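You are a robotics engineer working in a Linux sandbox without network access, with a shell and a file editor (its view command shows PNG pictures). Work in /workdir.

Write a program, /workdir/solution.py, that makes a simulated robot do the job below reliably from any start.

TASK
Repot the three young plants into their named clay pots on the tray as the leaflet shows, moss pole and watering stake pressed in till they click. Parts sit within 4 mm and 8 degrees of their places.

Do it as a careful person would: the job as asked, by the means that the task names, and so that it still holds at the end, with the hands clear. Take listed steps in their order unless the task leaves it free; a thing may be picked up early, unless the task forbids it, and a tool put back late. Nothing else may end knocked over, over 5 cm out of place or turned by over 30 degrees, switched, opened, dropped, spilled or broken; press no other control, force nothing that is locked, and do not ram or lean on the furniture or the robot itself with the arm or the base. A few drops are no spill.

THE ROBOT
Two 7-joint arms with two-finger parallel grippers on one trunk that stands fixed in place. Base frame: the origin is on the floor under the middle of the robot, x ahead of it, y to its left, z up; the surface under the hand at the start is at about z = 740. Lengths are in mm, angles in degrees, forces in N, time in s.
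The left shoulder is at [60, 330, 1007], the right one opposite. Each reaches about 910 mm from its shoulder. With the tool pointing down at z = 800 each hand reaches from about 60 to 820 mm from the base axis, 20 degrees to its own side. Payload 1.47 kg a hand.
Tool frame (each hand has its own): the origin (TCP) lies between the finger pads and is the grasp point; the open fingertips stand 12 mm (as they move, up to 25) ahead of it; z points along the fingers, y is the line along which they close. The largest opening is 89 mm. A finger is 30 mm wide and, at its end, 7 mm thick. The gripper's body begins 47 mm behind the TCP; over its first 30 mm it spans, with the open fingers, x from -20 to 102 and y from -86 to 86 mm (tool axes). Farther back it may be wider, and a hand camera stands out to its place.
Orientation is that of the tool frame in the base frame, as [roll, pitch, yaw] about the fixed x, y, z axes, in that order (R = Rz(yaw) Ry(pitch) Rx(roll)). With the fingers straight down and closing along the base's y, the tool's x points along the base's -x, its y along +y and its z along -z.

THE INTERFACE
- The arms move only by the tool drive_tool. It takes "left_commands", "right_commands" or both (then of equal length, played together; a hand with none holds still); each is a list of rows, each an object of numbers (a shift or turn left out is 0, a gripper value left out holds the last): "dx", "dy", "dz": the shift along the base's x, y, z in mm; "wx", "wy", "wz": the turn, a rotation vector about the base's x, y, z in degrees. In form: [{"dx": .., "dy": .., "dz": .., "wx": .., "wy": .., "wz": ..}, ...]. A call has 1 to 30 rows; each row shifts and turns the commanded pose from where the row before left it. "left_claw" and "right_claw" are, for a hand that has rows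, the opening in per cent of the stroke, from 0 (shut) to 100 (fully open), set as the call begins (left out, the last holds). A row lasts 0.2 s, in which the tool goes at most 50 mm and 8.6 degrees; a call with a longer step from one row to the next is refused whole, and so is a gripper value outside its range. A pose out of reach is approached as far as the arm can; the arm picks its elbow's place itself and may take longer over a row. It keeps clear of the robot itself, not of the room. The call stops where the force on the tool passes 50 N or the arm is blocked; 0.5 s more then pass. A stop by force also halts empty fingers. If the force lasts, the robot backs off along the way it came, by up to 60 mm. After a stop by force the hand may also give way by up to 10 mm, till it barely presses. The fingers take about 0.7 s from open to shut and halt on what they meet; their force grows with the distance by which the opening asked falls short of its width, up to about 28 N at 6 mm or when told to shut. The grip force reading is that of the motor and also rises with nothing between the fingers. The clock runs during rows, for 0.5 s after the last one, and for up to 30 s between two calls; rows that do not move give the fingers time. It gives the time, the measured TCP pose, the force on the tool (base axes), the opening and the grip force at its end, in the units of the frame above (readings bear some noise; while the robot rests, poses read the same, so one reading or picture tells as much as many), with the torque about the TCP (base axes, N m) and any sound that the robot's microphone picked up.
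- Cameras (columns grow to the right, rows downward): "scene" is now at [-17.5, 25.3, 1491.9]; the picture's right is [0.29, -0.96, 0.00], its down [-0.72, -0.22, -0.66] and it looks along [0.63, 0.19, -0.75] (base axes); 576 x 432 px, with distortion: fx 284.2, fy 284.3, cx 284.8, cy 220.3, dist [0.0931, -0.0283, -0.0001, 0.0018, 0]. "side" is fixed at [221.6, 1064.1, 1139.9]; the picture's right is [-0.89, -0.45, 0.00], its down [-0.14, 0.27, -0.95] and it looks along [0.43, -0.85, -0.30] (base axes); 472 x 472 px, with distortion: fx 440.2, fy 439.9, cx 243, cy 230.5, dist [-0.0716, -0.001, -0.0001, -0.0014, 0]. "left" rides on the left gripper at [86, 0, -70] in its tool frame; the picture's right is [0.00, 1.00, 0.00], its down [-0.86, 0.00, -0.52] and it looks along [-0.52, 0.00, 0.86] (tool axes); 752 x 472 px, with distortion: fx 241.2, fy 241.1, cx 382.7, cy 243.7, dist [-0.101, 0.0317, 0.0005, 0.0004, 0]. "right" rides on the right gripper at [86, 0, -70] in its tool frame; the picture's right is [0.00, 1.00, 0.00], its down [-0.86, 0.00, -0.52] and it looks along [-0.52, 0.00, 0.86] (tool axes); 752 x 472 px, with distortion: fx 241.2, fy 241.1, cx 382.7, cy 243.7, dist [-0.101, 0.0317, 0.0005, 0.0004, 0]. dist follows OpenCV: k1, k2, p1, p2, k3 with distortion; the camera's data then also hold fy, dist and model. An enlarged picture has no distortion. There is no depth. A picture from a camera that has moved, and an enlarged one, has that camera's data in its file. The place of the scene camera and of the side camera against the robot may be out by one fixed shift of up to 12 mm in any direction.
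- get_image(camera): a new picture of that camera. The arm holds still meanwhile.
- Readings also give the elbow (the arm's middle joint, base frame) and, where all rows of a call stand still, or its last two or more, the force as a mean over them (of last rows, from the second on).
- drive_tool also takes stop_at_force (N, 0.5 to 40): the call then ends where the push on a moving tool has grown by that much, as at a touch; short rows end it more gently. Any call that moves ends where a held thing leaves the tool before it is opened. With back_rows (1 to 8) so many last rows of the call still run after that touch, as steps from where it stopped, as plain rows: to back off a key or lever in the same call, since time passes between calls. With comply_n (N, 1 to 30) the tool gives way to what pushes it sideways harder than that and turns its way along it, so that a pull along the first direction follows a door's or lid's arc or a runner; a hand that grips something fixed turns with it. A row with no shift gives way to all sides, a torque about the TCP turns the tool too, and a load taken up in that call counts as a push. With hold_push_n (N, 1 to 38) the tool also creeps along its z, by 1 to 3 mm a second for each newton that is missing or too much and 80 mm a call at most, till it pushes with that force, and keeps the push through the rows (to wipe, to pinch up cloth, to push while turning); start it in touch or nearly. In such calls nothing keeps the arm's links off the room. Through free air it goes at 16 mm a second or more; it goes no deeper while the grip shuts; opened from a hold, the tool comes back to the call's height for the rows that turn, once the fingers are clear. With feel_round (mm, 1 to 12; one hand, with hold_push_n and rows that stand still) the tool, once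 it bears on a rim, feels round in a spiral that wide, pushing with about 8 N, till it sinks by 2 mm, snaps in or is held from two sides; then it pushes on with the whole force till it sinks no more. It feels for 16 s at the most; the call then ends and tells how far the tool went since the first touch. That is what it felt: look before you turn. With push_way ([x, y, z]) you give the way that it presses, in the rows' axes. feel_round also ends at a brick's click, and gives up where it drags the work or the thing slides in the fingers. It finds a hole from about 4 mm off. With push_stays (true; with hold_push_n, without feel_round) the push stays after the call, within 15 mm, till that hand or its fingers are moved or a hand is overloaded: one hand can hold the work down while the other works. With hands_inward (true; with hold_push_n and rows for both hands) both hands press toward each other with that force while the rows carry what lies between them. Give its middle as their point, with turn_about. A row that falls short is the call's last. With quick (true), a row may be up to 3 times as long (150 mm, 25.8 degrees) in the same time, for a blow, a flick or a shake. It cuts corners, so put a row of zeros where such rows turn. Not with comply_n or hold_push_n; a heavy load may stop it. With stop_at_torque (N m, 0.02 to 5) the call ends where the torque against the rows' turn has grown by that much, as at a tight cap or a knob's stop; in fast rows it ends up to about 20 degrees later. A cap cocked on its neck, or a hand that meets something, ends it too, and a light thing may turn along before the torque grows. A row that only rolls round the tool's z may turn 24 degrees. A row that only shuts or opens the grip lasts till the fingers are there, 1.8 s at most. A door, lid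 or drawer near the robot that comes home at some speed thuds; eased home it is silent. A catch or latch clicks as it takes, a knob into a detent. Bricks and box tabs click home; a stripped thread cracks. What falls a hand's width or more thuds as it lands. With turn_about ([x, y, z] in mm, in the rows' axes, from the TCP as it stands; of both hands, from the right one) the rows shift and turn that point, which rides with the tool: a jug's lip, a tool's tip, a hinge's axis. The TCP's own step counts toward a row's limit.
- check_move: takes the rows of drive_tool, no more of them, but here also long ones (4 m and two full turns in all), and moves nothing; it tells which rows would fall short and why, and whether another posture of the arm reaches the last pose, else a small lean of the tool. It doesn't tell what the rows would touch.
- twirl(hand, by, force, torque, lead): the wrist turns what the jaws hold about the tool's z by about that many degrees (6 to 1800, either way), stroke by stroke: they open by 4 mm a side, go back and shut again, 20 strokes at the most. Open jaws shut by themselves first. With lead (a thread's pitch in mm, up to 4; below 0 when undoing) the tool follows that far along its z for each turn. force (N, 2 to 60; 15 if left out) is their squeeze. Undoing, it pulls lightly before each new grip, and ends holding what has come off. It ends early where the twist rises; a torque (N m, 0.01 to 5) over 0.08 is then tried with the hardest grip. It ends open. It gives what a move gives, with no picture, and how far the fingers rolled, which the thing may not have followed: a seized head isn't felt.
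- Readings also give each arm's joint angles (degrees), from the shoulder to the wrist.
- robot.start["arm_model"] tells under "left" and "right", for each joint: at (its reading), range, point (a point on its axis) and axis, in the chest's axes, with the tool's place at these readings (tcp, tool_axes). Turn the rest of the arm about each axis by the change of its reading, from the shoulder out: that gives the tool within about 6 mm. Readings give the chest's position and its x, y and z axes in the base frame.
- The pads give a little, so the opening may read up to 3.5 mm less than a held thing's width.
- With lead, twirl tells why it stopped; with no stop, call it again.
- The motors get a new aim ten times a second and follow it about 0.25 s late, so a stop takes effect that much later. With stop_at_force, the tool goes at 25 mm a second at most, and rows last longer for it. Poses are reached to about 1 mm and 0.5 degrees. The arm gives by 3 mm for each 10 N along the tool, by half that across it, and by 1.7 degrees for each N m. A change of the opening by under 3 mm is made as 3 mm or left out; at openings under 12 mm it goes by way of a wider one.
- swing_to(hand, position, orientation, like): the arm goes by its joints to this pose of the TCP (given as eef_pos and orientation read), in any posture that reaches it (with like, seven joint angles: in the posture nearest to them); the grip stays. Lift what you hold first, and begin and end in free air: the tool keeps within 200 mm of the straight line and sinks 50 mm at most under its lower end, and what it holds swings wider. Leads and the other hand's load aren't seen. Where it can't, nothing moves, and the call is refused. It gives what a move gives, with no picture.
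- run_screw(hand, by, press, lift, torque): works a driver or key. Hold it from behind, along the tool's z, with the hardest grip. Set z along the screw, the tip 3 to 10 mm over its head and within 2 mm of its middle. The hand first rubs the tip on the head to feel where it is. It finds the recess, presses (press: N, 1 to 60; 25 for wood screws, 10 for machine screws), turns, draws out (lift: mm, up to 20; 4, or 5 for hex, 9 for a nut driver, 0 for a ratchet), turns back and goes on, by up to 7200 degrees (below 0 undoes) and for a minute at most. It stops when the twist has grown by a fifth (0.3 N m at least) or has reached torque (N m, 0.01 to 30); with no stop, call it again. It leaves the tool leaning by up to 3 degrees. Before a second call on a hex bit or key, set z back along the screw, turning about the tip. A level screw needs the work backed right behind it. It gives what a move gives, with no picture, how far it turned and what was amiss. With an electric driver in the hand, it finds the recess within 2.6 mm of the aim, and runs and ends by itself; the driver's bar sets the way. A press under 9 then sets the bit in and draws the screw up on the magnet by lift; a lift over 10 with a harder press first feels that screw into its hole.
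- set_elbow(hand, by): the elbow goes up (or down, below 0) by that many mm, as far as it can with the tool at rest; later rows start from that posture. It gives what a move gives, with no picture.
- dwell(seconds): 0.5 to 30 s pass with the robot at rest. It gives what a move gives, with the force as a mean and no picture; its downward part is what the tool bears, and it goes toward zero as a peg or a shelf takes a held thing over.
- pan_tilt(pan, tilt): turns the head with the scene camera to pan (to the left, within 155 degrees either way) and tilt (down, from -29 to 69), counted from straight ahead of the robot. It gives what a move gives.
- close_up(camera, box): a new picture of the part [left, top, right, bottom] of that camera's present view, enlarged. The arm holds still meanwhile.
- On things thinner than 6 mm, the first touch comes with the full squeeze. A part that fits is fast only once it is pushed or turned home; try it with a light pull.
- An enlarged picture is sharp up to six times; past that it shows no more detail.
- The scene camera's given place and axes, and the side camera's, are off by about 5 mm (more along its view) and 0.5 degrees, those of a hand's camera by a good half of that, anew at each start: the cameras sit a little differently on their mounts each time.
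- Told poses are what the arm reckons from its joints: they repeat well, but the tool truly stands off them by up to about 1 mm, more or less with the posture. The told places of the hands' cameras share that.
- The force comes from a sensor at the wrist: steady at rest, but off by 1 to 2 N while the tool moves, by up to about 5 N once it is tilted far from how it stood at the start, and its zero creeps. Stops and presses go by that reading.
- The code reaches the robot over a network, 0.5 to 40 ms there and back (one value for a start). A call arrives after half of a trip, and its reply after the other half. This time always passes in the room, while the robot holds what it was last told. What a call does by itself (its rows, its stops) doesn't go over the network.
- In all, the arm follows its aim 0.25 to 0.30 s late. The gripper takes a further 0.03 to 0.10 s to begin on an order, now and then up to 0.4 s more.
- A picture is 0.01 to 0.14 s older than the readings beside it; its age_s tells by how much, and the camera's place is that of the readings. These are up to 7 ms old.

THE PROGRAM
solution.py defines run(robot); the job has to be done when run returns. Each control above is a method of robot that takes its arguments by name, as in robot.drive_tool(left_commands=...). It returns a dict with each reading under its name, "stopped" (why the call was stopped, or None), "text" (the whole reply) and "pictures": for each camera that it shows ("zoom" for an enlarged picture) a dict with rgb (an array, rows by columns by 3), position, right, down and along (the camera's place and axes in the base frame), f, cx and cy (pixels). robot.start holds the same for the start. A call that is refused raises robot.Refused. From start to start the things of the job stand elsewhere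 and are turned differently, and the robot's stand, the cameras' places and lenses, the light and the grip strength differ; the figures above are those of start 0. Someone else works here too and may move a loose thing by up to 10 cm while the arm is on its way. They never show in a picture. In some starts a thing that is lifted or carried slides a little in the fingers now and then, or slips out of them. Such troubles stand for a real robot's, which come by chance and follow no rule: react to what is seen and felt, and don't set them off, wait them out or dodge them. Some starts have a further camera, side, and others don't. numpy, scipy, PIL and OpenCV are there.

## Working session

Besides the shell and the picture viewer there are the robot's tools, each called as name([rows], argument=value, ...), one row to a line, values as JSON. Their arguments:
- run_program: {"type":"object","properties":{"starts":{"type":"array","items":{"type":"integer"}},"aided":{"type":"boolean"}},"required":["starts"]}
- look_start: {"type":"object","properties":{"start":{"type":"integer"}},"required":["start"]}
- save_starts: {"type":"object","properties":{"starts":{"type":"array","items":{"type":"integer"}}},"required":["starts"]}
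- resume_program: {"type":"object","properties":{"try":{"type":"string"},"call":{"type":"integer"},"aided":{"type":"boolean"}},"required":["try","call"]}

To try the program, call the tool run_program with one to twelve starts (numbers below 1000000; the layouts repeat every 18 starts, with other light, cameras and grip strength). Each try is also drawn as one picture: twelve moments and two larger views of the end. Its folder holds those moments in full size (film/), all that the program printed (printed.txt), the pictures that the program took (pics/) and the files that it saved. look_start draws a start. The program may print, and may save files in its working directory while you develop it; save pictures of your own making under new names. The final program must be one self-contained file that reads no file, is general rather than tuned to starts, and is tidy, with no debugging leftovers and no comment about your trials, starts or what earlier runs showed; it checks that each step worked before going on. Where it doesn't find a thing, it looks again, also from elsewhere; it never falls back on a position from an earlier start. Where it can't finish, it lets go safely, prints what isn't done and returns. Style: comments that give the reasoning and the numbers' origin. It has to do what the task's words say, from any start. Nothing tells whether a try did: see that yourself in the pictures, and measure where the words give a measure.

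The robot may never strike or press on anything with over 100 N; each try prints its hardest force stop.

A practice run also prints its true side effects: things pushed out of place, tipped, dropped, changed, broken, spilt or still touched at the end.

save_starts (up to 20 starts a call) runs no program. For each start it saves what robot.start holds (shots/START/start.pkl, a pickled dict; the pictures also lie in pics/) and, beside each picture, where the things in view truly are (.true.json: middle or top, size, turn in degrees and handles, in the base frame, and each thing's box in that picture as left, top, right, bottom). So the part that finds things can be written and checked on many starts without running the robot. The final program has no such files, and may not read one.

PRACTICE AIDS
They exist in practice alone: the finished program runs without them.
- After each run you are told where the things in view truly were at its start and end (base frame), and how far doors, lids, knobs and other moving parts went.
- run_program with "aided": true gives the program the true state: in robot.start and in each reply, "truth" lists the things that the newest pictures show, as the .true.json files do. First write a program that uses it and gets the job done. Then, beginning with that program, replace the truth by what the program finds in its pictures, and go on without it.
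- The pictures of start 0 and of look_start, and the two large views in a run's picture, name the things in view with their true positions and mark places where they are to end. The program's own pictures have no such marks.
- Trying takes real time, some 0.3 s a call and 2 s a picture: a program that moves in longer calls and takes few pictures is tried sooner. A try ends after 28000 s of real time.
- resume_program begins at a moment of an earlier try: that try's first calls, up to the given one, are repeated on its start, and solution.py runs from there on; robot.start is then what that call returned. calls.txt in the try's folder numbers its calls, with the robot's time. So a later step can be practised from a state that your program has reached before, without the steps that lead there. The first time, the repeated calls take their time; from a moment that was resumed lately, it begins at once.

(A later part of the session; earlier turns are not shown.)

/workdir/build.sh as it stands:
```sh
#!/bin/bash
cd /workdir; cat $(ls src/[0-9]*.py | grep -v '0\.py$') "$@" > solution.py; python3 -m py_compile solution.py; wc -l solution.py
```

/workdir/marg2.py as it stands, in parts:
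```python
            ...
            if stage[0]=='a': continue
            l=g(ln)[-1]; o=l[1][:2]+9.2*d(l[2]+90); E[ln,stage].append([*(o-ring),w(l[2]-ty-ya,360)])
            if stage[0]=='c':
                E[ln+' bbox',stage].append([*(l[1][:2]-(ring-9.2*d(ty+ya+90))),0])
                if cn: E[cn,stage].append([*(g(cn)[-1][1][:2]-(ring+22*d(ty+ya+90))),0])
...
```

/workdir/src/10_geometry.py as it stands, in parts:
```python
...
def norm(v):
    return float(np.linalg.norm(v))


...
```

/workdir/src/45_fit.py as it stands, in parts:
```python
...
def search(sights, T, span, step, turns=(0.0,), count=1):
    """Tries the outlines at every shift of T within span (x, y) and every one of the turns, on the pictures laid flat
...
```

run_program(starts=[66,67,68,69,70,71,72,73,74,75,76,77], aided=true)

```text
start 66: the program ran to its end; ended at 696 s after 359 calls; force stops 0; side effects: none; picture: runs/043_start66/film.png
truly, at the start (base frame, mm): windowsill tray middle [716.0, 187.0, 750.0], turned -87.0 degrees; terracotta windowsill pot middle [729.0, 558.0, 790.0], turned 3.0 degrees; drain disc middle [463.0, 223.0, 755.0], turned -141.0 degrees; young monstera middle [748.0, -114.0, 861.0], turned 8.0 degrees; cream windowsill pot middle [533.0, 644.0, 790.0], turned 117.0 degrees; drain disc middle [573.0, 132.0, 755.0], turned 23.0 degrees; young money tree middle [634.0, -131.0, 856.0], turned 8.0 degrees; slate windowsill pot middle [515.0, 463.0, 790.0], turned -36.0 degrees; drain disc middle [470.0, 329.0, 755.0], turned 152.0 degrees; young elephant ear middle [520.0, -145.0, 872.0], turned 8.0 degrees; moss pole middle [564.0, 4.0, 857.0], turned -104.0 degrees; watering stake middle [506.0, 19.0, 808.0], turned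 -104.0 degrees; cane block middle [535.0, 11.0, 759.0], turned -104.0 degrees; nursery pack middle [633.0, -121.0, 777.0], turned -82.0 degrees; cedar slat middle [525.0, -415.0, 750.0], turned -88.0 degrees; cedar slat middle [577.0, -419.0, 750.0], turned -91.0 degrees
truly, at the end (base frame, mm): windowsill tray middle [716.0, 187.0, 750.0], turned -87.0 degrees; terracotta windowsill pot middle [708.0, 323.0, 794.0], turned -88.0 degrees; drain disc middle [715.0, 186.0, 764.0], turned -149.0 degrees; young monstera middle [700.0, 324.0, 869.0], turned -86.0 degrees; cream windowsill pot middle [716.0, 186.0, 794.0], turned 94.0 degrees; drain disc middle [724.0, 52.0, 764.0], turned 30.0 degrees; young money tree middle [707.0, 187.0, 865.0], turned -87.0 degrees; slate windowsill pot middle [723.0, 52.0, 794.0], turned -88.0 degrees; drain disc middle [710.0, 323.0, 764.0], turned 154.0 degrees; young elephant ear middle [728.0, 44.0, 881.0], turned 22.0 degrees; moss pole middle [731.0, 325.0, 908.0], turned -101.0 degrees; watering stake middle [717.0, 72.0, 859.0], turned -96.0 degrees
All three plants are repotted.

start 67: the program ran to its end; ended at 728 s after 375 calls; force stops 0; side effects: none; picture: runs/043_start67/film.png
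truly, at the start (base frame, mm): windowsill tray middle [722.0, 142.0, 750.0], turned -95.0 degrees; terracotta windowsill pot middle [721.0, 513.0, 790.0], turned 69.0 degrees; drain disc middle [499.0, 163.0, 755.0], turned -152.0 degrees; young monstera middle [776.0, -184.0, 861.0], turned -2.0 degrees; cream windowsill pot middle [559.0, 529.0, 790.0], turned 73.0 degrees; drain disc middle [427.0, -78.0, 755.0], turned -130.0 degrees; young money tree middle [661.0, -182.0, 856.0], turned -2.0 degrees; slate windowsill pot middle [543.0, 307.0, 790.0], turned 2.0 degrees; drain disc middle [514.0, 54.0, 755.0], turned -175.0 degrees; young elephant ear middle [546.0, -178.0, 872.0], turned -2.0 degrees; moss pole middle [595.0, -62.0, 857.0], turned -90.0 degrees; watering stake middle [535.0, -62.0, 808.0], turned -90.0 degrees; cane block middle [565.0, -62.0, 759.0], turned -90.0 degrees; nursery pack middle [662.0, -172.0, 777.0], turned -92.0 degrees
truly, at the end (base frame, mm): windowsill tray middle [722.0, 141.0, 750.0], turned -95.0 degrees; terracotta windowsill pot middle [734.0, 275.0, 794.0], turned 86.0 degrees; drain disc middle [734.0, 274.0, 764.0], turned -157.0 degrees; young monstera middle [725.0, 277.0, 869.0], turned -93.0 degrees; cream windowsill pot middle [722.0, 142.0, 794.0], turned 86.0 degrees; drain disc middle [712.0, 6.0, 764.0], turned -126.0 degrees; young money tree middle [712.0, 143.0, 865.0], turned -94.0 degrees; slate windowsill pot middle [710.0, 7.0, 794.0], turned 80.0 degrees; drain disc middle [721.0, 142.0, 764.0], turned 176.0 degrees; young elephant ear middle [714.0, -2.0, 881.0], turned 15.0 degrees; moss pole middle [755.0, 275.0, 908.0], turned -62.0 degrees; watering stake middle [706.0, 28.0, 859.0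], turned -59.0 degrees
All three plants are repotted.

start 68: the program ran to its end; ended at 765 s after 360 calls; force stops 0; side effects: none; picture: runs/043_start68/film.png
truly, at the start (base frame, mm): windowsill tray middle [732.0, 227.0, 750.0], turned -94.0 degrees; terracotta windowsill pot middle [732.0, 550.0, 790.0], turned 111.0 degrees; drain disc middle [560.0, 333.0, 755.0], turned 58.0 degrees; young monstera middle [776.0, -90.0, 861.0], turned 20.0 degrees; cream windowsill pot middle [532.0, 650.0, 790.0], turned 7.0 degrees; drain disc middle [572.0, 142.0, 755.0], turned -51.0 degrees; young money tree middle [669.0, -130.0, 856.0], turned 20.0 degrees; slate windowsill pot middle [511.0, 481.0, 790.0], turned 98.0 degrees; drain disc middle [421.0, 128.0, 755.0], turned 77.0 degrees; young elephant ear middle [560.0, -167.0, 872.0], turned 20.0 degrees; moss pole middle [572.0, 45.0, 857.0], turned -89.0 degrees; watering stake middle [512.0, 44.0, 808.0], turned -89.0 degrees; cane block middle [542.0, 44.0, 759.0], turned -89.0 degrees; nursery pack middle [665.0, -120.0, 777.0], turned -70.0 degrees; cedar slat middle [525.0, -415.0, 750.0], turned -88.0 degrees; cedar slat middle [577.0, -419.0, 750.0], turned -91.0 degrees
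truly, at the end (base frame, mm): windowsill tray middle [732.0, 227.0, 750.0], turned -94.0 degrees; terracotta windowsill pot middle [740.0, 360.0, 794.0], turned 84.0 degrees; drain disc middle [740.0, 363.0, 764.0], turned 55.0 degrees; young monstera middle [729.0, 362.0, 869.0], turned -92.0 degrees; cream windowsill pot middle [731.0, 227.0, 794.0], turned -97.0 degrees; drain disc middle [732.0, 227.0, 764.0], turned -63.0 degrees; young money tree middle [723.0, 227.0, 865.0], turned -94.0 degrees; slate windowsill pot middle [722.0, 93.0, 794.0], turned 86.0 degrees; drain disc middle [723.0, 94.0, 764.0], turned 54.0 degrees; young elephant ear middle [727.0, 85.0, 881.0], turned 16.0 degrees; moss pole middle [760.0, 361.0, 908.0], turned -78.0 degrees; watering stake middle [718.0, 114.0, 859.0], turned -58.0 degrees
Looking again, as the cream pot is not where it was.
All three plants are repotted.

start 69: the program ran to its end; ended at 774 s after 408 calls; force stops 0; side effects: none; picture: runs/043_start69/film.png
truly, at the start (base frame, mm): windowsill tray middle [720.0, 230.0, 750.0], turned -90.0 degrees; terracotta windowsill pot middle [724.0, 608.0, 790.0], turned -55.0 degrees; drain disc middle [491.0, 215.0, 755.0], turned 172.0 degrees; young monstera middle [812.0, -173.0, 861.0], turned -25.0 degrees; cream windowsill pot middle [514.0, 606.0, 790.0], turned 111.0 degrees; drain disc middle [522.0, 125.0, 755.0], turned -153.0 degrees; young money tree middle [707.0, -126.0, 856.0], turned -25.0 degrees; slate windowsill pot middle [467.0, 405.0, 790.0], turned 114.0 degrees; drain disc middle [592.0, 268.0, 755.0], turned 55.0 degrees; young elephant ear middle [603.0, -76.0, 872.0], turned -25.0 degrees; moss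 pole middle [599.0, 41.0, 857.0], turned -90.0 degrees; watering stake middle [539.0, 41.0, 808.0], turned -90.0 degrees; cane block middle [569.0, 41.0, 759.0], turned -90.0 degrees; nursery pack middle [711.0, -117.0, 777.0], turned -115.0 degrees; cedar slat middle [525.0, -415.0, 750.0], turned -88.0 degrees; cedar slat middle [577.0, -419.0, 750.0], turned -91.0 degrees
truly, at the end (base frame, mm): windowsill tray middle [720.0, 230.0, 750.0], turned -90.0 degrees; terracotta windowsill pot middle [720.0, 367.0, 794.0], turned -90.0 degrees; drain disc middle [721.0, 231.0, 764.0], turned -179.0 degrees; young monstera middle [710.0, 368.0, 869.0], turned -89.0 degrees; cream windowsill pot middle [721.0, 230.0, 794.0], turned 91.0 degrees; drain disc middle [721.0, 97.0, 764.0], turned -149.0 degrees; young money tree middle [709.0, 230.0, 865.0], turned -90.0 degrees; slate windowsill pot middle [720.0, 97.0, 794.0], turned 91.0 degrees; drain disc middle [720.0, 366.0, 764.0], turned 58.0 degrees; young elephant ear middle [723.0, 89.0, 881.0], turned 19.0 degrees; moss pole middle [740.0, 368.0, 908.0], turned -75.0 degrees; watering stake middle [714.0, 118.0, 859.0], turned -70.0 degrees
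Looking again, as the drain disc for the slate pot is not where it was.
All three plants are repotted.

start 70: the program ran to its end; ended at 751 s after 373 calls; force stops 0; side effects: none; picture: runs/043_start70/film.png
truly, at the start (base frame, mm): windowsill tray middle [726.0, 90.0, 750.0], turned -89.0 degrees; terracotta windowsill pot middle [712.0, 486.0, 790.0], turned 12.0 degrees; drain disc middle [442.0, 64.0, 755.0], turned -173.0 degrees; young monstera middle [768.0, -219.0, 861.0], turned 10.0 degrees; cream windowsill pot middle [451.0, 443.0, 790.0], turned -90.0 degrees; drain disc middle [573.0, 159.0, 755.0], turned 122.0 degrees; young money tree middle [656.0, -240.0, 856.0], turned 10.0 degrees; slate windowsill pot middle [479.0, 304.0, 790.0], turned -171.0 degrees; drain disc middle [586.0, 24.0, 755.0], turned 148.0 degrees; young elephant ear middle [542.0, -258.0, 872.0], turned 10.0 degrees; moss pole middle [595.0, -112.0, 857.0], turned -90.0 degrees; watering stake middle [535.0, -112.0, 808.0], turned -90.0 degrees; cane block middle [565.0, -112.0, 759.0], turned -90.0 degrees; nursery pack middle [654.0, -230.0, 777.0], turned -80.0 degrees; cedar slat middle [525.0, -565.0, 750.0], turned -88.0 degrees
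truly, at the end (base frame, mm): windowsill tray middle [726.0, 90.0, 750.0], turned -89.0 degrees; terracotta windowsill pot middle [724.0, 227.0, 794.0], turned -89.0 degrees; drain disc middle [726.0, 91.0, 764.0], turned -179.0 degrees; young monstera middle [716.0, 226.0, 869.0], turned -88.0 degrees; cream windowsill pot middle [726.0, 92.0, 794.0], turned -88.0 degrees; drain disc middle [724.0, 226.0, 764.0], turned 119.0 degrees; young money tree middle [718.0, 90.0, 865.0], turned -89.0 degrees; slate windowsill pot middle [729.0, -45.0, 794.0], turned 90.0 degrees; drain disc middle [729.0, -46.0, 764.0], turned 149.0 degrees; young elephant ear middle [732.0, -55.0, 881.0], turned 21.0 degrees; moss pole middle [747.0, 227.0, 908.0], turned -74.0 degrees; watering stake middle [721.0, -26.0, 859.0], turned -89.0 degrees
truly, parts that move: brown carton back bottom flap turns from 90 (shut) to 0 (open) degrees: 0 at the start, 0 to 0 on the way, 0 at the end; brown carton back wall turns from 90 (shut) to 0 (open) degrees: 178 at the start, 178 to 178 on the way, 178 at the end
Looking again, as the terracotta pot is not where it was.
All three plants are repotted.

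start 71: the program ran to its end; ended at 675 s after 357 calls; force stops 0; side effects: none; picture: runs/043_start71/film.png
truly, at the start (base frame, mm): windowsill tray middle [732.0, 56.0, 750.0], turned 87.0 degrees; terracotta windowsill pot middle [727.0, 422.0, 790.0], turned 140.0 degrees; drain disc middle [488.0, 181.0, 755.0], turned -66.0 degrees; young monstera middle [744.0, -233.0, 861.0], turned -1.0 degrees; cream windowsill pot middle [512.0, 498.0, 790.0], turned -20.0 degrees; drain disc middle [570.0, 147.0, 755.0], turned 92.0 degrees; young money tree middle [629.0, -232.0, 856.0], turned -1.0 degrees; slate windowsill pot middle [501.0, 331.0, 790.0], turned -64.0 degrees; drain disc middle [437.0, -80.0, 755.0], turned -44.0 degrees; young elephant ear middle [514.0, -229.0, 872.0], turned -1.0 degrees; moss pole middle [498.0, 22.0, 857.0], turned -110.0 degrees; watering stake middle [442.0, 42.0, 808.0], turned -110.0 degrees; nursery pack middle [629.0, -222.0, 777.0], turned -91.0 degrees; cane block middle [470.0, 32.0, 759.0], turned -110.0 degrees; cedar slat middle [525.0, -515.0, 750.0], turned -88.0 degrees; cedar slat middle [577.0, -519.0, 750.0], turned -91.0 degrees
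truly, at the end (base frame, mm): windowsill tray middle [732.0, 56.0, 750.0], turned 87.0 degrees; terracotta windowsill pot middle [739.0, 192.0, 794.0], turned 88.0 degrees; drain disc middle [738.0, 191.0, 764.0], turned -66.0 degrees; young monstera middle [731.0, 192.0, 869.0], turned -93.0 degrees; cream windowsill pot middle [730.0, 56.0, 794.0], turned -95.0 degrees; young money tree middle [723.0, 55.0, 865.0], turned -91.0 degrees; slate windowsill pot middle [726.0, -77.0, 794.0], turned -97.0 degrees; drain disc middle [726.0, -78.0, 764.0], turned -30.0 degrees; young elephant ear middle [730.0, -87.0, 881.0], turned 17.0 degrees; moss pole middle [762.0, 190.0, 908.0], turned -94.0 degrees; watering stake middle [721.0, -58.0, 859.0], turned -132.0 degrees
All three plants are repotted.

start 72: the program ran to its end; ended at 788 s after 426 calls; force stops 0; side effects: none; picture: runs/043_start72/film.png
truly, at the start (base frame, mm): windowsill tray middle [724.0, 230.0, 750.0], turned -90.0 degrees; terracotta windowsill pot middle [717.0, 583.0, 790.0], turned 16.0 degrees; drain disc middle [582.0, 312.0, 755.0], turned 23.0 degrees; young monstera middle [790.0, -140.0, 861.0], turned -15.0 degrees; cream windowsill pot middle [384.0, 504.0, 790.0], turned -98.0 degrees; drain disc middle [602.0, 226.0, 755.0], turned -93.0 degrees; young money tree middle [679.0, -112.0, 856.0], turned -15.0 degrees; slate windowsill pot middle [430.0, 218.0, 790.0], turned -81.0 degrees; drain disc middle [600.0, 78.0, 755.0], turned -71.0 degrees; young elephant ear middle [568.0, -81.0, 872.0], turned -15.0 degrees; moss pole middle [502.0, 93.0, 857.0], turned -94.0 degrees; watering stake middle [442.0, 97.0, 808.0], turned -94.0 degrees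; cane block middle [472.0, 95.0, 759.0], turned -94.0 degrees; nursery pack middle [681.0, -102.0, 777.0], turned -105.0 degrees; cedar slat middle [525.0, -415.0, 750.0], turned -88.0 degrees; cedar slat middle [577.0, -419.0, 750.0], turned -91.0 degrees
truly, at the end (base frame, mm): windowsill tray middle [724.0, 230.0, 750.0], turned -90.0 degrees; terracotta windowsill pot middle [726.0, 364.0, 794.0], turned 89.0 degrees; drain disc middle [724.0, 365.0, 764.0], turned 29.0 degrees; young monstera middle [714.0, 363.0, 869.0], turned -88.0 degrees; cream windowsill pot middle [723.0, 231.0, 794.0], turned -92.0 degrees; drain disc middle [724.0, 230.0, 764.0], turned -92.0 degrees; young money tree middle [714.0, 231.0, 865.0], turned -90.0 degrees; slate windowsill pot middle [723.0, 96.0, 794.0], turned -93.0 degrees; drain disc middle [724.0, 95.0, 764.0], turned -32.0 degrees; young elephant ear middle [728.0, 86.0, 881.0], turned 19.0 degrees; moss pole middle [745.0, 364.0, 908.0], turned -89.0 degrees; watering stake middle [718.0, 115.0, 859.0], turned -41.0 degrees
Looking again, as the money tree did not come along as it was taken.
All three plants are repotted.

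start 73: the program ran to its end; ended at 760 s after 385 calls; force stops 0; side effects: none; picture: runs/043_start73/film.png
truly, at the start (base frame, mm): windowsill tray middle [728.0, 67.0, 750.0], turned -89.0 degrees; terracotta windowsill pot middle [740.0, 418.0, 790.0], turned -91.0 degrees; drain disc middle [550.0, 157.0, 755.0], turned 18.0 degrees; young monstera middle [797.0, -236.0, 861.0], turned 24.0 degrees; cream windowsill pot middle [482.0, 494.0, 790.0], turned 152.0 degrees; drain disc middle [586.0, 14.0, 755.0], turned -6.0 degrees; young money tree middle [692.0, -284.0, 856.0], turned 24.0 degrees; slate windowsill pot middle [418.0, 184.0, 790.0], turned -19.0 degrees; drain disc middle [386.0, -42.0, 755.0], turned -78.0 degrees; young elephant ear middle [587.0, -330.0, 872.0], turned 24.0 degrees; moss pole middle [589.0, -92.0, 857.0], turned -93.0 degrees; watering stake middle [529.0, -88.0, 808.0], turned -93.0 degrees; cane block middle [559.0, -90.0, 759.0], turned -93.0 degrees; nursery pack middle [688.0, -275.0, 777.0], turned -66.0 degrees
truly, at the end (base frame, mm): windowsill tray middle [728.0, 67.0, 750.0], turned -89.0 degrees; terracotta windowsill pot middle [727.0, 204.0, 794.0], turned -89.0 degrees; drain disc middle [727.0, 204.0, 764.0], turned 28.0 degrees; young monstera middle [718.0, 204.0, 869.0], turned -88.0 degrees; cream windowsill pot middle [728.0, 68.0, 794.0], turned 91.0 degrees; drain disc middle [730.0, 67.0, 764.0], turned 1.0 degrees; young money tree middle [719.0, 68.0, 865.0], turned -90.0 degrees; slate windowsill pot middle [731.0, -68.0, 794.0], turned -91.0 degrees; drain disc middle [732.0, -67.0, 764.0], turned -62.0 degrees; young elephant ear middle [734.0, -77.0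, 881.0], turned 20.0 degrees; moss pole middle [748.0, 205.0, 908.0], turned -72.0 degrees; watering stake middle [724.0, -48.0, 859.0], turned -85.0 degrees
All three plants are repotted.

start 74: the program ran to its end; ended at 663 s after 354 calls; force stops 0; side effects: none; picture: runs/043_start74/film.png
truly, at the start (base frame, mm): windowsill tray middle [707.0, 206.0, 750.0], turned -90.0 degrees; terracotta windowsill pot middle [707.0, 539.0, 790.0], turned 10.0 degrees; drain disc middle [494.0, 525.0, 755.0], turned 143.0 degrees; young monstera middle [812.0, -101.0, 861.0], turned 5.0 degrees; cream windowsill pot middle [495.0, 410.0, 790.0], turned -89.0 degrees; drain disc middle [567.0, 211.0, 755.0], turned 15.0 degrees; young money tree middle [698.0, -113.0, 856.0], turned 5.0 degrees; slate windowsill pot middle [416.0, 256.0, 790.0], turned -56.0 degrees; drain disc middle [453.0, 123.0, 755.0], turned 149.0 degrees; young elephant ear middle [583.0, -123.0, 872.0], turned 5.0 degrees; moss pole middle [594.0, 27.0, 857.0], turned -96.0 degrees; watering stake middle [534.0, 33.0, 808.0], turned -96.0 degrees; cane block middle [564.0, 30.0, 759.0], turned -96.0 degrees; cedar slat middle [525.0, -415.0, 750.0], turned -88.0 degrees; nursery pack middle [697.0, -103.0, 777.0], turned -85.0 degrees; cedar slat middle [577.0, -419.0, 750.0], turned -91.0 degrees
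truly, at the end (base frame, mm): windowsill tray middle [707.0, 206.0, 750.0], turned -90.0 degrees; terracotta windowsill pot middle [707.0, 341.0, 794.0], turned -89.0 degrees; drain disc middle [707.0, 341.0, 764.0], turned 152.0 degrees; young monstera middle [699.0, 342.0, 869.0], turned -89.0 degrees; cream windowsill pot middle [709.0, 205.0, 794.0], turned -84.0 degrees; drain disc middle [708.0, 206.0, 764.0], turned 30.0 degrees; young money tree middle [698.0, 206.0, 865.0], turned -91.0 degrees; slate windowsill pot middle [707.0, 73.0, 794.0], turned -93.0 degrees; young elephant ear middle [711.0, 65.0, 881.0], turned 20.0 degrees; moss pole middle [730.0, 342.0, 908.0], turned -61.0 degrees; watering stake middle [701.0, 94.0, 859.0], turned -70.0 degrees
All three plants are repotted.

start 75: the program ran to its end; ended at 828 s after 460 calls; force stops 0; side effects: none; picture: runs/043_start75/film.png
truly, at the start (base frame, mm): windowsill tray middle [734.0, 100.0, 750.0], turned -93.0 degrees; terracotta windowsill pot middle [733.0, 515.0, 790.0], turned -88.0 degrees; drain disc middle [579.0, 96.0, 755.0], turned -100.0 degrees; young monstera middle [748.0, -232.0, 861.0], turned -3.0 degrees; cream windowsill pot middle [553.0, 427.0, 790.0], turned -30.0 degrees; drain disc middle [506.0, 4.0, 755.0], turned -85.0 degrees; young money tree middle [634.0, -226.0, 856.0], turned -3.0 degrees; slate windowsill pot middle [472.0, 270.0, 790.0], turned -103.0 degrees; drain disc middle [452.0, 136.0, 755.0], turned -75.0 degrees; young elephant ear middle [519.0, -218.0, 872.0], turned -3.0 degrees; moss pole middle [594.0, -109.0, 857.0], turned -101.0 degrees; watering stake middle [535.0, -98.0, 808.0], turned -101.0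 degrees; nursery pack middle [634.0, -216.0, 777.0], turned -93.0 degrees; cane block middle [565.0, -104.0, 759.0], turned -101.0 degrees; cedar slat middle [525.0, -565.0, 750.0], turned -88.0 degrees; cedar slat middle [577.0, -569.0, 750.0], turned -91.0 degrees
truly, at the end (base frame, mm): windowsill tray middle [734.0, 100.0, 750.0], turned -93.0 degrees; terracotta windowsill pot middle [741.0, 234.0, 794.0], turned -94.0 degrees; drain disc middle [736.0, 101.0, 764.0], turned -85.0 degrees; young monstera middle [733.0, 235.0, 869.0], turned -91.0 degrees; cream windowsill pot middle [736.0, 101.0, 794.0], turned -93.0 degrees; drain disc middle [729.0, -35.0, 764.0], turned -100.0 degrees; young money tree middle [726.0, 101.0, 865.0], turned -93.0 degrees; slate windowsill pot middle [729.0, -35.0, 794.0], turned -93.0 degrees; drain disc middle [743.0, 235.0, 764.0], turned -56.0 degrees; young elephant ear middle [732.0, -43.0, 881.0], turned 18.0 degrees; moss pole middle [764.0, 235.0, 908.0], turned -77.0 degrees; watering stake middle [723.0, -14.0, 859.0], turned -87.0 degrees
All three plants are repotted.

start 76: the program ran to its end; ended at 800 s after 408 calls; force stops 0; side effects: none; picture: runs/043_start76/film.png
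truly, at the start (base frame, mm): windowsill tray middle [726.0, 153.0, 750.0], turned -89.0 degrees; terracotta windowsill pot middle [681.0, 556.0, 790.0], turned 20.0 degrees; drain disc middle [586.0, 183.0, 755.0], turned 4.0 degrees; young monstera middle [715.0, -182.0, 861.0], turned 12.0 degrees; cream windowsill pot middle [395.0, 428.0, 790.0], turned 117.0 degrees; drain disc middle [494.0, 128.0, 755.0], turned 69.0 degrees; young money tree middle [604.0, -207.0, 856.0], turned 12.0 degrees; slate windowsill pot middle [459.0, 266.0, 790.0], turned -101.0 degrees; drain disc middle [584.0, 66.0, 755.0], turned -17.0 degrees; young elephant ear middle [491.0, -230.0, 872.0], turned 12.0 degrees; moss pole middle [524.0, -30.0, 857.0], turned -84.0 degrees; watering stake middle [464.0, -36.0, 808.0], turned -84.0 degrees; nursery pack middle [602.0, -197.0, 777.0], turned -78.0 degrees; cane block middle [494.0, -33.0, 759.0], turned -84.0 degrees; cedar slat middle [525.0, -515.0, 750.0], turned -88.0 degrees; cedar slat middle [577.0, -519.0, 750.0], turned -91.0 degrees
truly, at the end (base frame, mm): windowsill tray middle [726.0, 153.0, 750.0], turned -89.0 degrees; terracotta windowsill pot middle [724.0, 289.0, 794.0], turned 91.0 degrees; drain disc middle [726.0, 289.0, 764.0], turned 4.0 degrees; young monstera middle [715.0, 287.0, 869.0], turned -87.0 degrees; cream windowsill pot middle [725.0, 153.0, 794.0], turned 90.0 degrees; young money tree middle [716.0, 154.0, 865.0], turned -90.0 degrees; slate windowsill pot middle [728.0, 18.0, 794.0], turned -94.0 degrees; drain disc middle [729.0, 18.0, 764.0], turned -29.0 degrees; young elephant ear middle [732.0, 10.0, 881.0], turned 22.0 degrees; moss pole middle [745.0, 288.0, 908.0], turned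 -72.0 degrees; watering stake middle [720.0, 39.0, 859.0], turned -68.0 degrees
truly, parts that move: brown carton right wall turns from 90 (shut) to 0 (open) degrees: 2 at the start, 2 to 2 on the way, 2 at the end
Looking again, as the monstera slid down in the fingers.
All three plants are repotted.

start 77: the program ran to its end; ended at 659 s after 349 calls; force stops 0; side effects: none; picture: runs/043_start77/film.png
truly, at the start (base frame, mm): windowsill tray middle [708.0, 243.0, 750.0], turned -88.0 degrees; terracotta windowsill pot middle [683.0, 608.0, 790.0], turned -29.0 degrees; drain disc middle [537.0, 303.0, 755.0], turned -140.0 degrees; young monstera middle [811.0, -164.0, 861.0], turned -21.0 degrees; cream windowsill pot middle [477.0, 608.0, 790.0], turned -3.0 degrees; drain disc middle [397.0, 219.0, 755.0], turned 0.0 degrees; young money tree middle [704.0, -123.0, 856.0], turned -21.0 degrees; slate windowsill pot middle [456.0, 458.0, 790.0], turned -176.0 degrees; drain disc middle [492.0, -24.0, 755.0], turned -13.0 degrees; young elephant ear middle [597.0, -80.0, 872.0], turned -21.0 degrees; moss pole middle [535.0, 137.0, 857.0], turned -99.0 degrees; watering stake middle [476.0, 146.0, 808.0], turned -99.0 degrees; cane block middle [505.0, 141.0, 759.0], turned -99.0 degrees
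truly, at the end (base frame, mm): windowsill tray middle [708.0, 243.0, 750.0], turned -88.0 degrees; terracotta windowsill pot middle [703.0, 379.0, 794.0], turned -89.0 degrees; drain disc middle [704.0, 378.0, 764.0], turned -150.0 degrees; young monstera middle [694.0, 378.0, 869.0], turned -88.0 degrees; cream windowsill pot middle [708.0, 243.0, 794.0], turned -89.0 degrees; drain disc middle [710.0, 243.0, 764.0], turned -5.0 degrees; young money tree middle [698.0, 244.0, 865.0], turned -88.0 degrees; slate windowsill pot middle [713.0, 108.0, 794.0], turned 91.0 degrees; drain disc middle [714.0, 107.0, 764.0], turned 9.0 degrees; young elephant ear middle [718.0, 99.0, 881.0], turned 21.0 degrees; moss pole middle [725.0, 379.0, 908.0], turned -87.0 degrees; watering stake middle [707.0, 127.0, 859.0], turned -83.0 degrees
All three plants are repotted.
```

```bash
cd /workdir; sed -i 's/o=l\[1\]\[:2\]+9.2\*d(l\[2\]+90)/o=l[1][:2]+(8.8,10.06,8.84)[k]*d(l[2]+90)+(.5,-.1,.1)[k]*d(l[2])/; s/ring-9.2\*d(ty+ya+90)/ring-(8.8,10.06,8.84)[k]*d(ty+ya+90)-(.5,-.1,.1)[k]*d(ty+ya)/' marg.py marg2.py; python3 marg2.py 043 | grep 'c end'; python3 marg.py 043 | cut -c1-22; for s in runs/043*; do echo $s $(grep -c 'feel 4.0 stop short.* [23][0-9]\.[0-9]\] F' $s/log.txt) $(grep -c -e '^---' $s/log.txt); grep -E 'TROUBLE|STOP |###|SLID!' $s/log.txt | cut -c1-140; done
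```

```text
cream c end                  12 mean [0.  0.3 0.1] sd [1.2 0.8 2.2] top [2.  2.  2.2 2.2]
disc0 c end                  12 mean [0.5 0.5 0. ] sd [1.1 0.9 0. ] top [1.9 1.9 2.4 2.6]
disc1 c end                  12 mean [0.3 0.4 0. ] sd [1.2 0.8 0. ] top [2.  2.  2.2 2.2]
disc2 c end                  12 mean [1.  0.3 0. ] sd [0.6 1.  0. ] top [1.8 1.9 2.1 2.2]
elephant c end               12 mean [ 1.4  0.2 -0.2] sd [0.8 1.2 0.7] top [2.4 2.4 2.6 2.6]
elephant bbox c end          12 mean [1.4 0.2 0. ] sd [0.8 1.2 0. ] top [2.4 2.6 2.6 2.6]
money c end                  12 mean [0.7 0.5 0. ] sd [0.8 0.8 0.8] top [1.5 1.5 2.1 2.1]
money bbox c end             12 mean [0.7 0.5 0. ] sd [0.8 0.8 0. ] top [1.7 1.8 2.1 2.1]
monstera c end               12 mean [-0.2  0.4  1.2] sd [1.3 1.3 0.7] top [2.3 2.5 2.9 3.7]
monstera bbox c end          12 mean [-0.2  0.2  0. ] sd [1.3 1.4 0. ] top [2.1 2.8 2.8 3.8]
moss pole c end              12 mean [-0.3  1.1  0. ] sd [1.3 1.1 0. ] top [2.1 2.7 3.5 3.6]
slate c end                  12 mean [ 0.2  0.6 -2. ] sd [0.8 0.8 1.9] top [2.  2.  2.1 2.1]
stake c end                  12 mean [1.6 0.1 0. ] sd [0.9 1.2 0. ] top [2.6 2.8 2.8 2.9]
terracotta c end             12 mean [ 0.1  0.5 -0.2] sd [0.9 1.2 0.9] top [2.1 2.2 2.2 2.4]
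043_start66 2.0 1 | te
043_start67 2.2 5 | te
043_start68 3.0 3 | te
043_start69 2.0 1 | te
043_start70 2.7 1 | te
043_start71 3.2 4 | te
043_start72 3.4 3 | te
043_start73 2.4 2 | te
043_start74 2.2 6 | te
043_start75 2.2 2 | te
043_start76 2.0 5 | te
043_start77 2.1 1 | te
runs/043_start66 0 15
runs/043_start67 0 15
runs/043_start68 0 15
!!! TROUBLE the cream pot is not where it was c43 t104
runs/043_start69 0 16
!!! TROUBLE the drain disc for the slate pot is not where it was c149 t271
runs/043_start70 0 15
!!! TROUBLE the terracotta pot is not where it was c22 t66
runs/043_start71 0 14
runs/043_start72 0 16
    lift p62 SLID! m 0.41/150 [ 3.1 -0.6  3.3] [ 1.  2. -0.]
!!! TROUBLE the money tree did not come along as it was taken c231 t406
runs/043_start73 0 15
runs/043_start74 0 14
runs/043_start75 4 16
runs/043_start76 0 16
!!! TROUBLE the monstera slid down in the fingers c263 t500
runs/043_start77 0 14
```

```bash
cd /workdir && grep -v -e entry -e 'lifted' runs/043_start75/log.txt | cut -c1-120 | awk '/^--- moss/,0' | head -60; grep -e '^---' -e '===' runs/043_start75/log.txt | cut -c1-100
```

```text
--- moss pole left az -45 tilt 45  final c400 t705
    grasp p101 moss pole ev 110 moved [-0.3 -0.3] y-0 err [0 0 0] y0
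    lift p102  m 0.84/132 [-2.3  0.9  2.8] [-0. -1.  0.]
    near p103 monstera ev 0 moved [0. 0.] y0 err [-1  0  0] y-1
    near p103 tray ev 0 moved [0. 0.] y0 err [1 0 0] y0
    load m 0.93 SLID [-1.4  0.8  1.5] [-0.2 -0.3  0.1] err [ 3 -1  0] y0
    near p104 monstera ev 78 moved [ 0.6 -0.1] y-0 err [0 0 0] y-1
    load m 0.88  err [ 1 -1  0] y0
    feel 4.0 stop short [ 0.8  0.  10.2] F [-0.1 -0.5  0.3] c420
   HEARD ['heard: snap'] 421
    feel 18.0 stop short [ 0.6  0.  24.5] F [ 0.2 -1.   0.8] c421
    out p105 moss pole ev 60 moved [0. 0.] y0 err [ 4 -1  0] y0
--- watering stake left az 0 tilt 74  final c426 t756
    grasp p107 watering sta ev 64 moved [0. 0.] y0 err [ 1 -1  0] y0
    lift p108  m 0.93/94 [0.  1.1 0.5] [-3. -1. -0.]
    near p109 elephant ear ev 192 moved [ 0.9 -1.2] y1 err [ 0 -1  0] y1
    load m 0.94  err [1 0 0] y0
    near p110 elephant ear ev 197 moved [-0.2 -0. ] y0 err [ 0 -1  0] y1
    load m 0.96  err [1 0 0] y0
    feel 4.0 stop short [ 1.  -0.5 10.2] F [ 0.1 -0.6  0.2] c444
   HEARD ['heard: snap'] 445
    feel 18.0 stop short [ 0.7  0.1 24.8] F [ 0.9 -0.4  0.5] c445
    out p111 watering sta ev 43 moved [0. 0.] y0 err [2 0 0] y0
=== survey c448 t794
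   c459 t812 open [] skew [0.7, -0.3, 0.8] ['err [-1  0  0] y-1', 'err [ 1 -1  0] y0', 'err [ 1 -1  0] y0'] [[735, 100],
END c460 t828 cpu 188
=== survey c0 t0
=== labels c19 t36 [-88, -30, 76] [5, 63, -11] unread 0
--- terracotta pot left az -30 tilt 9  final c19 t36
--- cream pot left az -135 tilt 9  final c37 t86
--- slate pot left az -177 tilt 17  final c58 t120
=== labels c141 t215 [-1, -1, -6] [-1, -1, -7] unread 0
--- slate pot right az -30 tilt 9  final c141 t215
=== labels c166 t254 [0, 0, 0] [-1, -1, 0] unread 0
--- drain disc for the terracotta pot left az 29 tilt 8 t final c166 t254
--- drain disc for the cream pot left az 0 tilt 15 t final c187 t291
--- drain disc for the slate pot right az 0 tilt 15 t final c211 t334
--- elephant ear left az -20 tilt 72 t STOPOVER [560.  30.] c236 t379
--- elephant ear left az -81 tilt 59 t final c262 t426
--- money tree right az 45 tilt 74 t STOPOVER [560.  30.] c282 t461
--- money tree left az 45 tilt 74 t final c305 t507
--- monstera right az 44 tilt 85 t STOPOVER [ 420. -110.] c327 t547
--- monstera left az -90 tilt 45 t STOPOVER [560. 170.] c351 t619
--- monstera left az 44 tilt 85 t final c373 t661
--- moss pole left az -45 tilt 45  final c400 t705
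--- watering stake left az 0 tilt 74  final c426 t756
=== survey c448 t794
```

```bash
cd /workdir && awk '/^--- slate pot left/,/^--- drain/' runs/043_start75/log.txt | cut -c1-120 | head -70
```

```text
--- slate pot left az -177 tilt 17  final c58 t120
    entry p17 slate pot ev 148 moved [1.  0.4] y0 err [0 0 0] y-1
    grasp p18 slate pot ev 139 moved [0.2 0.9] y-0 err [1 1 0] y-1
    lift p19  m 0.83/136 [-2.4 -0.   0.4] [-0. -0.  0.]
  lifted c69 t141 op 12.0 gf 28.4
    near p20 tray ev 43 moved [ 0.5 -0.2] y-0 err [1 0 0] y0
    load m 0.52 SLID [-8.3  1.3  0.8] [-0.1 -0.   0. ] err [ 0  0 11] y4 TILT 6
    feel 4.0 stop short [-0.3  0.5 16.9] F [ 0.   0.3 -2.9] c76
    near p21 tray ev 0 moved [0. 0.] y0 err [1 0 0] y0
    load m 0.63  err [-1 -1  8] y4 TILT 5
    feel 4.0 stop short [-0.2  0.4 16.6] F [-0.4  0.  -2.8] c80
    near p22 tray ev 0 moved [0. 0.] y0 err [1 0 0] y0
    load m 0.63  err [-1 -1  8] y4 TILT 5
    feel 4.0 stop short [ 0.8 -0.  20.5] F [ 0.2 -0.1 -1.7] c85
    near p23 tray ev 0 moved [0. 0.] y0 err [1 0 0] y0
    load m 0.62  err [-1 -1  8] y4 TILT 5
    feel 4.0 stop short [-0.3 -0.7 19.2] F [-0.5  0.  -2.7] c90
    near p24 tray ev 0 moved [0. 0.] y0 err [1 0 0] y0
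    load m 0.62  err [-2 -1  9] y4 TILT 5
    feel 4.0 stop short [ 0.1 -0.2 14.7] F [-0.1 -0.3 -2.4] c95
    near p25 tray ev 0 moved [0. 0.] y0 err [1 0 0] y0
    load m 0.59  err [-1 -1  8] y4 TILT 5
    feel 4.0 stop short [ 0.5  0.3 14.6] F [ 0.3  0.2 -2.6] c99
    near p26 tray ev 0 moved [0. 0.] y0 err [1 0 0] y0
    load m 0.66  err [-1 -3  8] y4 TILT 5
    feel 4.0 stop short [ 0.2  0.5 16.4] F [ 0.1  0.3 -2.5] c104
    near p27 tray ev 0 moved [0. 0.] y0 err [1 0 0] y0
    load m 0.63  err [-2 -2  8] y5 TILT 5
    feel 4.0 stop short [-0.3 -0.1 18.1] F [-0.9  0.4 -1.1] c109
    near p28 tray ev 0 moved [0. 0.] y0 err [1 0 0] y0
    load m 0.62  err [-2 -2  8] y4 TILT 5
    feel 4.0 stop short [ 0.4 -0.3 21.8] F [-0.3  0.1 -1.5] c113
    near p29 tray ev 0 moved [0. 0.] y0 err [1 0 0] y0
    load m 0.59  err [-2 -2  9] y4 TILT 6
    feel 4.0 stop short [ 0.6  0.2 21.9] F [ 0.1 -0.1 -1.9] c118
    near p30 tray ev 0 moved [0. 0.] y0 err [1 0 0] y0
    load m 0.60  err [-2 -2  8] y4 TILT 5
    feel 4.0 stop short [-0.1 -1.2 21.7] F [-0.4 -1.6 -2.1] c123
    near p31 tray ev 0 moved [0. 0.] y0 err [1 0 0] y0
    load m 0.61  err [-2 -2  8] y4 TILT 5
    feel 4.0 stop short [ 0.  -1.8 14.4] F [ 0.5 -2.5 -1.9] c128
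    out p32 slate pot ev 136 moved [ 1.6 -2.7] y-0 err [ 0 -1  0] y5
=== labels c141 t215 [-1, -1, -6] [-1, -1, -7] unread 0
--- slate pot right az -30 tilt 9  final c141 t215
    entry p37 slate pot ev 142 moved [0.2 0.4] y-0 err [1 0 0] y-1
    grasp p38 slate pot ev 142 moved [-0.5 -0.1] y-0 err [0 0 0] y-1
    lift p39  m 0.92/135 [1.1 0.1 2.1] [-0.  0. -0.]
  lifted c151 t235 op 10.8 gf 28.0
    near p40 tray ev 55 moved [0.2 0.3] y0 err [1 0 0] y0
    load m 0.91 SLID [ 1.1 -0.   2.3] [-0.1  0.2 -0. ] err [0 0 1] y0
    feel 4.0 stop short [ 0.5 -0.5  9.5] F [ 0.1  0.4 -2.1] c157
    out p41 slate pot ev 143 moved [-0.1 -0. ] y0 err [0 0 0] y0
=== labels c166 t254 [0, 0, 0] [-1, -1, 0] unread 0
--- drain disc for the terracotta pot left az 29 tilt 8 t final c166 t254
```

```bash
cd /workdir && ./build.sh && sed -n 1,32p solution.py && grep -n -i -E 'trial|start [0-9]|runs?\b|tried|debug|pickle|open\(|truth' solution.py | cut -c1-170; awk 'length>130' solution.py | wc -l; python3 -m pyflakes solution.py 2>&1 | head
```

```text
2241 solution.py
"""Repots the three young plants as the leaflet shows.

The leaflet's steps: the pots into the tray's rings (from the left: terracotta, cream, slate; labels to the front),
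a drain disc into each with its peg up, the plants (monstera, money tree, elephant ear), then the moss pole into the
monstera's socket and the watering stake into the elephant ear's, each pressed till it clicks.

The program keeps a model of every part and fits its outline to the hand cameras' pictures: from overhead for the
whole bench, and from close by before each grip and after each release. Every move is rehearsed on a model of the
arm, and its last stretch is felt for. After any trouble the hands are freed, the bench is surveyed anew, and what
is still open is taken up again.
"""

from collections import namedtuple
from functools import lru_cache, partial
from itertools import islice, permutations

import cv2
import numpy as np
from scipy import ndimage
from scipy.spatial import cKDTree
from scipy.spatial.transform import Rotation

UP = np.array([0.0, 0.0, 1.0])


# ---------------------------------------------------------------- poses (4 x 4, mm)

def rot(axis, degrees):
    return Rotation.from_rotvec(np.radians(degrees) * np.asarray(axis, float)).as_matrix()


def rot_z(degrees):
455:        def misses(trial):
457:            at = nudged(T, trial, pivot)
545:    runs = np.diff(half, axis=0)
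546:    outward = np.cross(unit(runs), unit(np.cross(half[:-1] - half[0], runs).sum(0)))
547:    return np.vstack([np.c_[half[:-1] + share * runs, unit(runs), outward, np.tile(GREEN, (len(runs), 1))]
601:        """After trouble with a grip, another is tried first."""
606:    """Its x runs to the right along the rings, as in the leaflet."""
630:    """Its x runs from the elephant ear's cup to the monstera's."""
649:    """Its x runs from the stake's hole to the pole's."""
664:    """An A3 card that leans back on a stand; only its place matters. Its x runs to the right along its lower edge."""
1307:        """The cost of going between two entries of comfort. A wrist that has to turn far runs into its stops."""
1484:def trial_turns(thing, T, turn, step):
1500:            T = search(sights, T, span, step, trial_turns(thing, T, turn, step))[0]
1506:    """All the places within span of around where the thing matches, the best first. Those in known are always tried."""
1509:        starts += search([(view, outline) for view in group], around, span, 2.5, trial_turns(thing, around, turn, 3.5), count)
1653:        """Each thing is tried where it was, at its home and in the holders; the best matches are served first.
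1658:            trials = []
1667:                    trials += [(thing, fix) for fix in fixes if fix.match > thing.sure]
1668:            for thing, fix in sorted(trials, key=lambda trial: -merit(trial[1])):
1982:        and tried a little aside."""
2174:    def is_open(self, thing):
2182:        return [thing for thing in (*bench.pots, *bench.discs, *bench.plants[::-1], *bench.canes) if self.is_open(thing)]
2192:                if not bench.is_home(pot, angle=angle) and (self.is_open(pot) or self.is_open(plant)):
2236:def run(robot):
0
python3.13: No module named pyflakes
```

```bash
cd /workdir && ls -d runs/*/log.txt | wc -l; grep -H -E 'TROUBLE.*(slipped|slid down|come along)' runs/*/log.txt | sed 's/log.txt:!!! TROUBLE//; s/runs.//' | cut -c1-110; echo; grep -h -E 'SLID \[' runs/04*/log.txt | python3 -c "
import sys,re,numpy as np
v=[np.linalg.norm([float(x) for x in re.search(r'SLID \[(.*?)\]',l).group(1).split()]) for l in sys.stdin]
print(len(v),np.sort(v)[-25:].round(1))"
```

```text
85
028_start28/ the money tree slipped out of the fingers c214 t404
029_start28/ the elephant ear slipped out of the fingers c173 t310
029_start28/ the money tree did not come along as it was taken c222 t431
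029_start30/ the money tree slipped out of the fingers c188 t342
029_start31/ the elephant ear did not come along as it was taken c159 t283
029_start32/ the money tree did not come along as it was taken c203 t396
029_start37/ the monstera did not come along as it was taken c231 t454
030_start2/ the elephant ear slipped out of the fingers c192 t300
030_start4/ the elephant ear slipped out of the fingers c171 t298
030_start7/ the elephant ear slipped out of the fingers c198 t359
030_start7/ the money tree did not come along as it was taken c296 t541
030_start8/ the monstera did not come along as it was taken c316 t599
030_start8/ the monstera did not come along as it was taken c344 t663
030_start8/ the monstera did not come along as it was taken c373 t726
031_start4/ the monstera did not come along as it was taken c371 t896
031_start4/ the monstera did not come along as it was taken c396 t954
031_start4/ the monstera did not come along as it was taken c422 t1013
031_start4/ the monstera did not come along as it was taken c447 t1068
033_start32/ the money tree did not come along as it was taken c185 t332
033_start38/ the monstera did not come along as it was taken c269 t456
033_start42/ the drain disc for the slate pot slipped out of the fingers c167 t290
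033_start42/ the money tree did not come along as it was taken c330 t641
041_start59/ the cream pot did not come along as it was taken c52 t116
041_start61/ the money tree did not come along as it was taken c225 t430
043_start72/ the money tree did not come along as it was taken c231 t406
043_start76/ the monstera slid down in the fingers c263 t500

125 [ 6.8  6.9  7.   7.1  7.1  7.1  7.2  7.6  7.8  7.9  8.3  8.4  8.4  8.5
  8.7  9.1  9.1  9.4  9.6  9.7  9.9 10.  11.2 11.5 11.7]
```

```bash
cd /workdir && grep -B8 -A12 'slid down' runs/043_start76/log.txt | cut -c1-150; cat fault_tail.py | head -40 | cut -c1-200
```

```text
    load m 0.70 SLID [2.4 1.9 3.8] [ 2.1  1.2 -1.5] err [ 5 -1  3] y-1 TILT 2
    feel 4.0 stop short [ 0.6  0.6 10.4] F [-0.4  0.1 -0.5] c241
    out p65 monstera ev 197 moved [-3.9 -3.3] y0 err [ 0 -2  0] y-1
--- monstera left az 44 tilt 85 t final c246 t469
    entry p66 monstera ev 257 moved [-0.6  0.8] y1 err [ 0 -1  0] y0
    grasp p67 monstera ev 137 moved [ 0.3 -0.3] y-0 err [ 0 -1  0] y0
    lift p68  m 0.78/118 [0.5 2.2 0.9] [-1.  0. -1.]
  lifted c259 t494 op 31.9 gf 27.7
!!! TROUBLE the monstera slid down in the fingers c263 t500
    feel 3.0 stop short [ 0.3 -1.3 23.7] F [3.9 0.1 1.5] c267
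=== survey c270 t513
   HEARD ['heard: thud'] 273
   c282 t534 open [9, 12, 13] skew [154.7, 0.2, -0.1] ['err [ 25 108  51] y36 TILT 81', 'err [1 0 0] y1', 'err [ 1 -1  0] y-1'] [[726, 153], [602, -19
--- monstera left az -165 tilt 70 t STOPOVER [560. 380.] c282 t534
    entry p74 monstera ev 206 moved [ 1.2 -5.4] y0 err [ 26 103  50] y37 TILT 81
    grasp p75 monstera ev 173 moved [-0.3 -0.2] y0 err [ 26 102  50] y37 TILT 81
    lift p76  m 0.72/169 [-0.1 -0.8  0.8] [ 3.  1. -1.]
  lifted c295 t584 op 72.8 gf 27.5
    load m 0.75 SLID [ 4.6 -0.7 -0.7] [-0.4 -1.7  0.1] err [-1  2  2] y0 TILT 2
    feel 4.0 stop short [ 0.5 -0.5  8.6] F [ 2.4 -0.1  0.5] c300
    out p78 monstera ev 213 moved [ 0.5 -0.4] y-1 err [1 0 0] y-1

RNG=np.random.default_rng(0); FAULTED=set()
_bring=Job.bring
def bring(j,p):
    global RNG
    if isinstance(p,Plant) and p not in FAULTED:
        if not FAULTED: RNG=np.random.default_rng(int(abs(p.at[0]*100)))
        FAULTED.add(p); pl=Planner(j.bench,p); mode=MODES[RNG.integers(len(MODES))]
        spots=[T for T in pl.spots if pl.others.gaps(np.array([[(*T[:2,3],BENCH+60,60)]]),floor=False)[0]>39 and T[0,3]<600]
        spots=[spots[i] for i in RNG.permutation(len(spots))[:40]]
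        for m in pl.chain(j.ready_hands(),p.T,spots,0,np.inf,20):
            m.final=False; say('######## FAULT',mode,p.name); j.pick(m); j.carry(m); h=m.hand
            if mode=='topple':
                r=j.routers(h)[0]; foot=p.at.copy()
                for a in RNG.permutation(24)*15:
                    G=pose(foot,rot(np.cross(UP,heading(a)),55))@pose(-foot)
                    legs=[Leg(h.tool,G@h.tool,True)]; r.set_ends([h.tool],0)
                    lie=upright(*foot[:2],BENCH,a)@Plant.FALLEN
                    if r.clear(legs) and r.trace(h.angles,legs) is not None and pl.others.gaps(placed(lie,np.array([(0,0,z,45.) for z in(40,120,200)])),floor=False)[0]>5:
                        say('  toward',round(wrap(a-yaw_of(p.T)))); h.follow(legs,(20,5)); h.load=None; h.set_claw(85); j.state=j.robot.dwell(seconds=2); p.T=lie
                        h.feel(h.tool@pose((0,0,-60)),8.); raise Trouble('fault '+p.name)
            h.load=None; h.set_claw(h.opening+9); h.call([{}]); h.set_claw(0); h.load=p; say('  op after',h.opening); h.call([{}])
            j.put(m)
    _bring(j,p)
Job.bring=bring
wrapm(Eyes,'seek',tag('seek'),lambda r,c,e,h,m:say('    seek p%d'%(len(LOG)-1),true_pose(m.thing)))
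wrapm(Job,'set_down',lambda j,m:say('    set_down',head()))
MODES=['topple','topple','drop']
```

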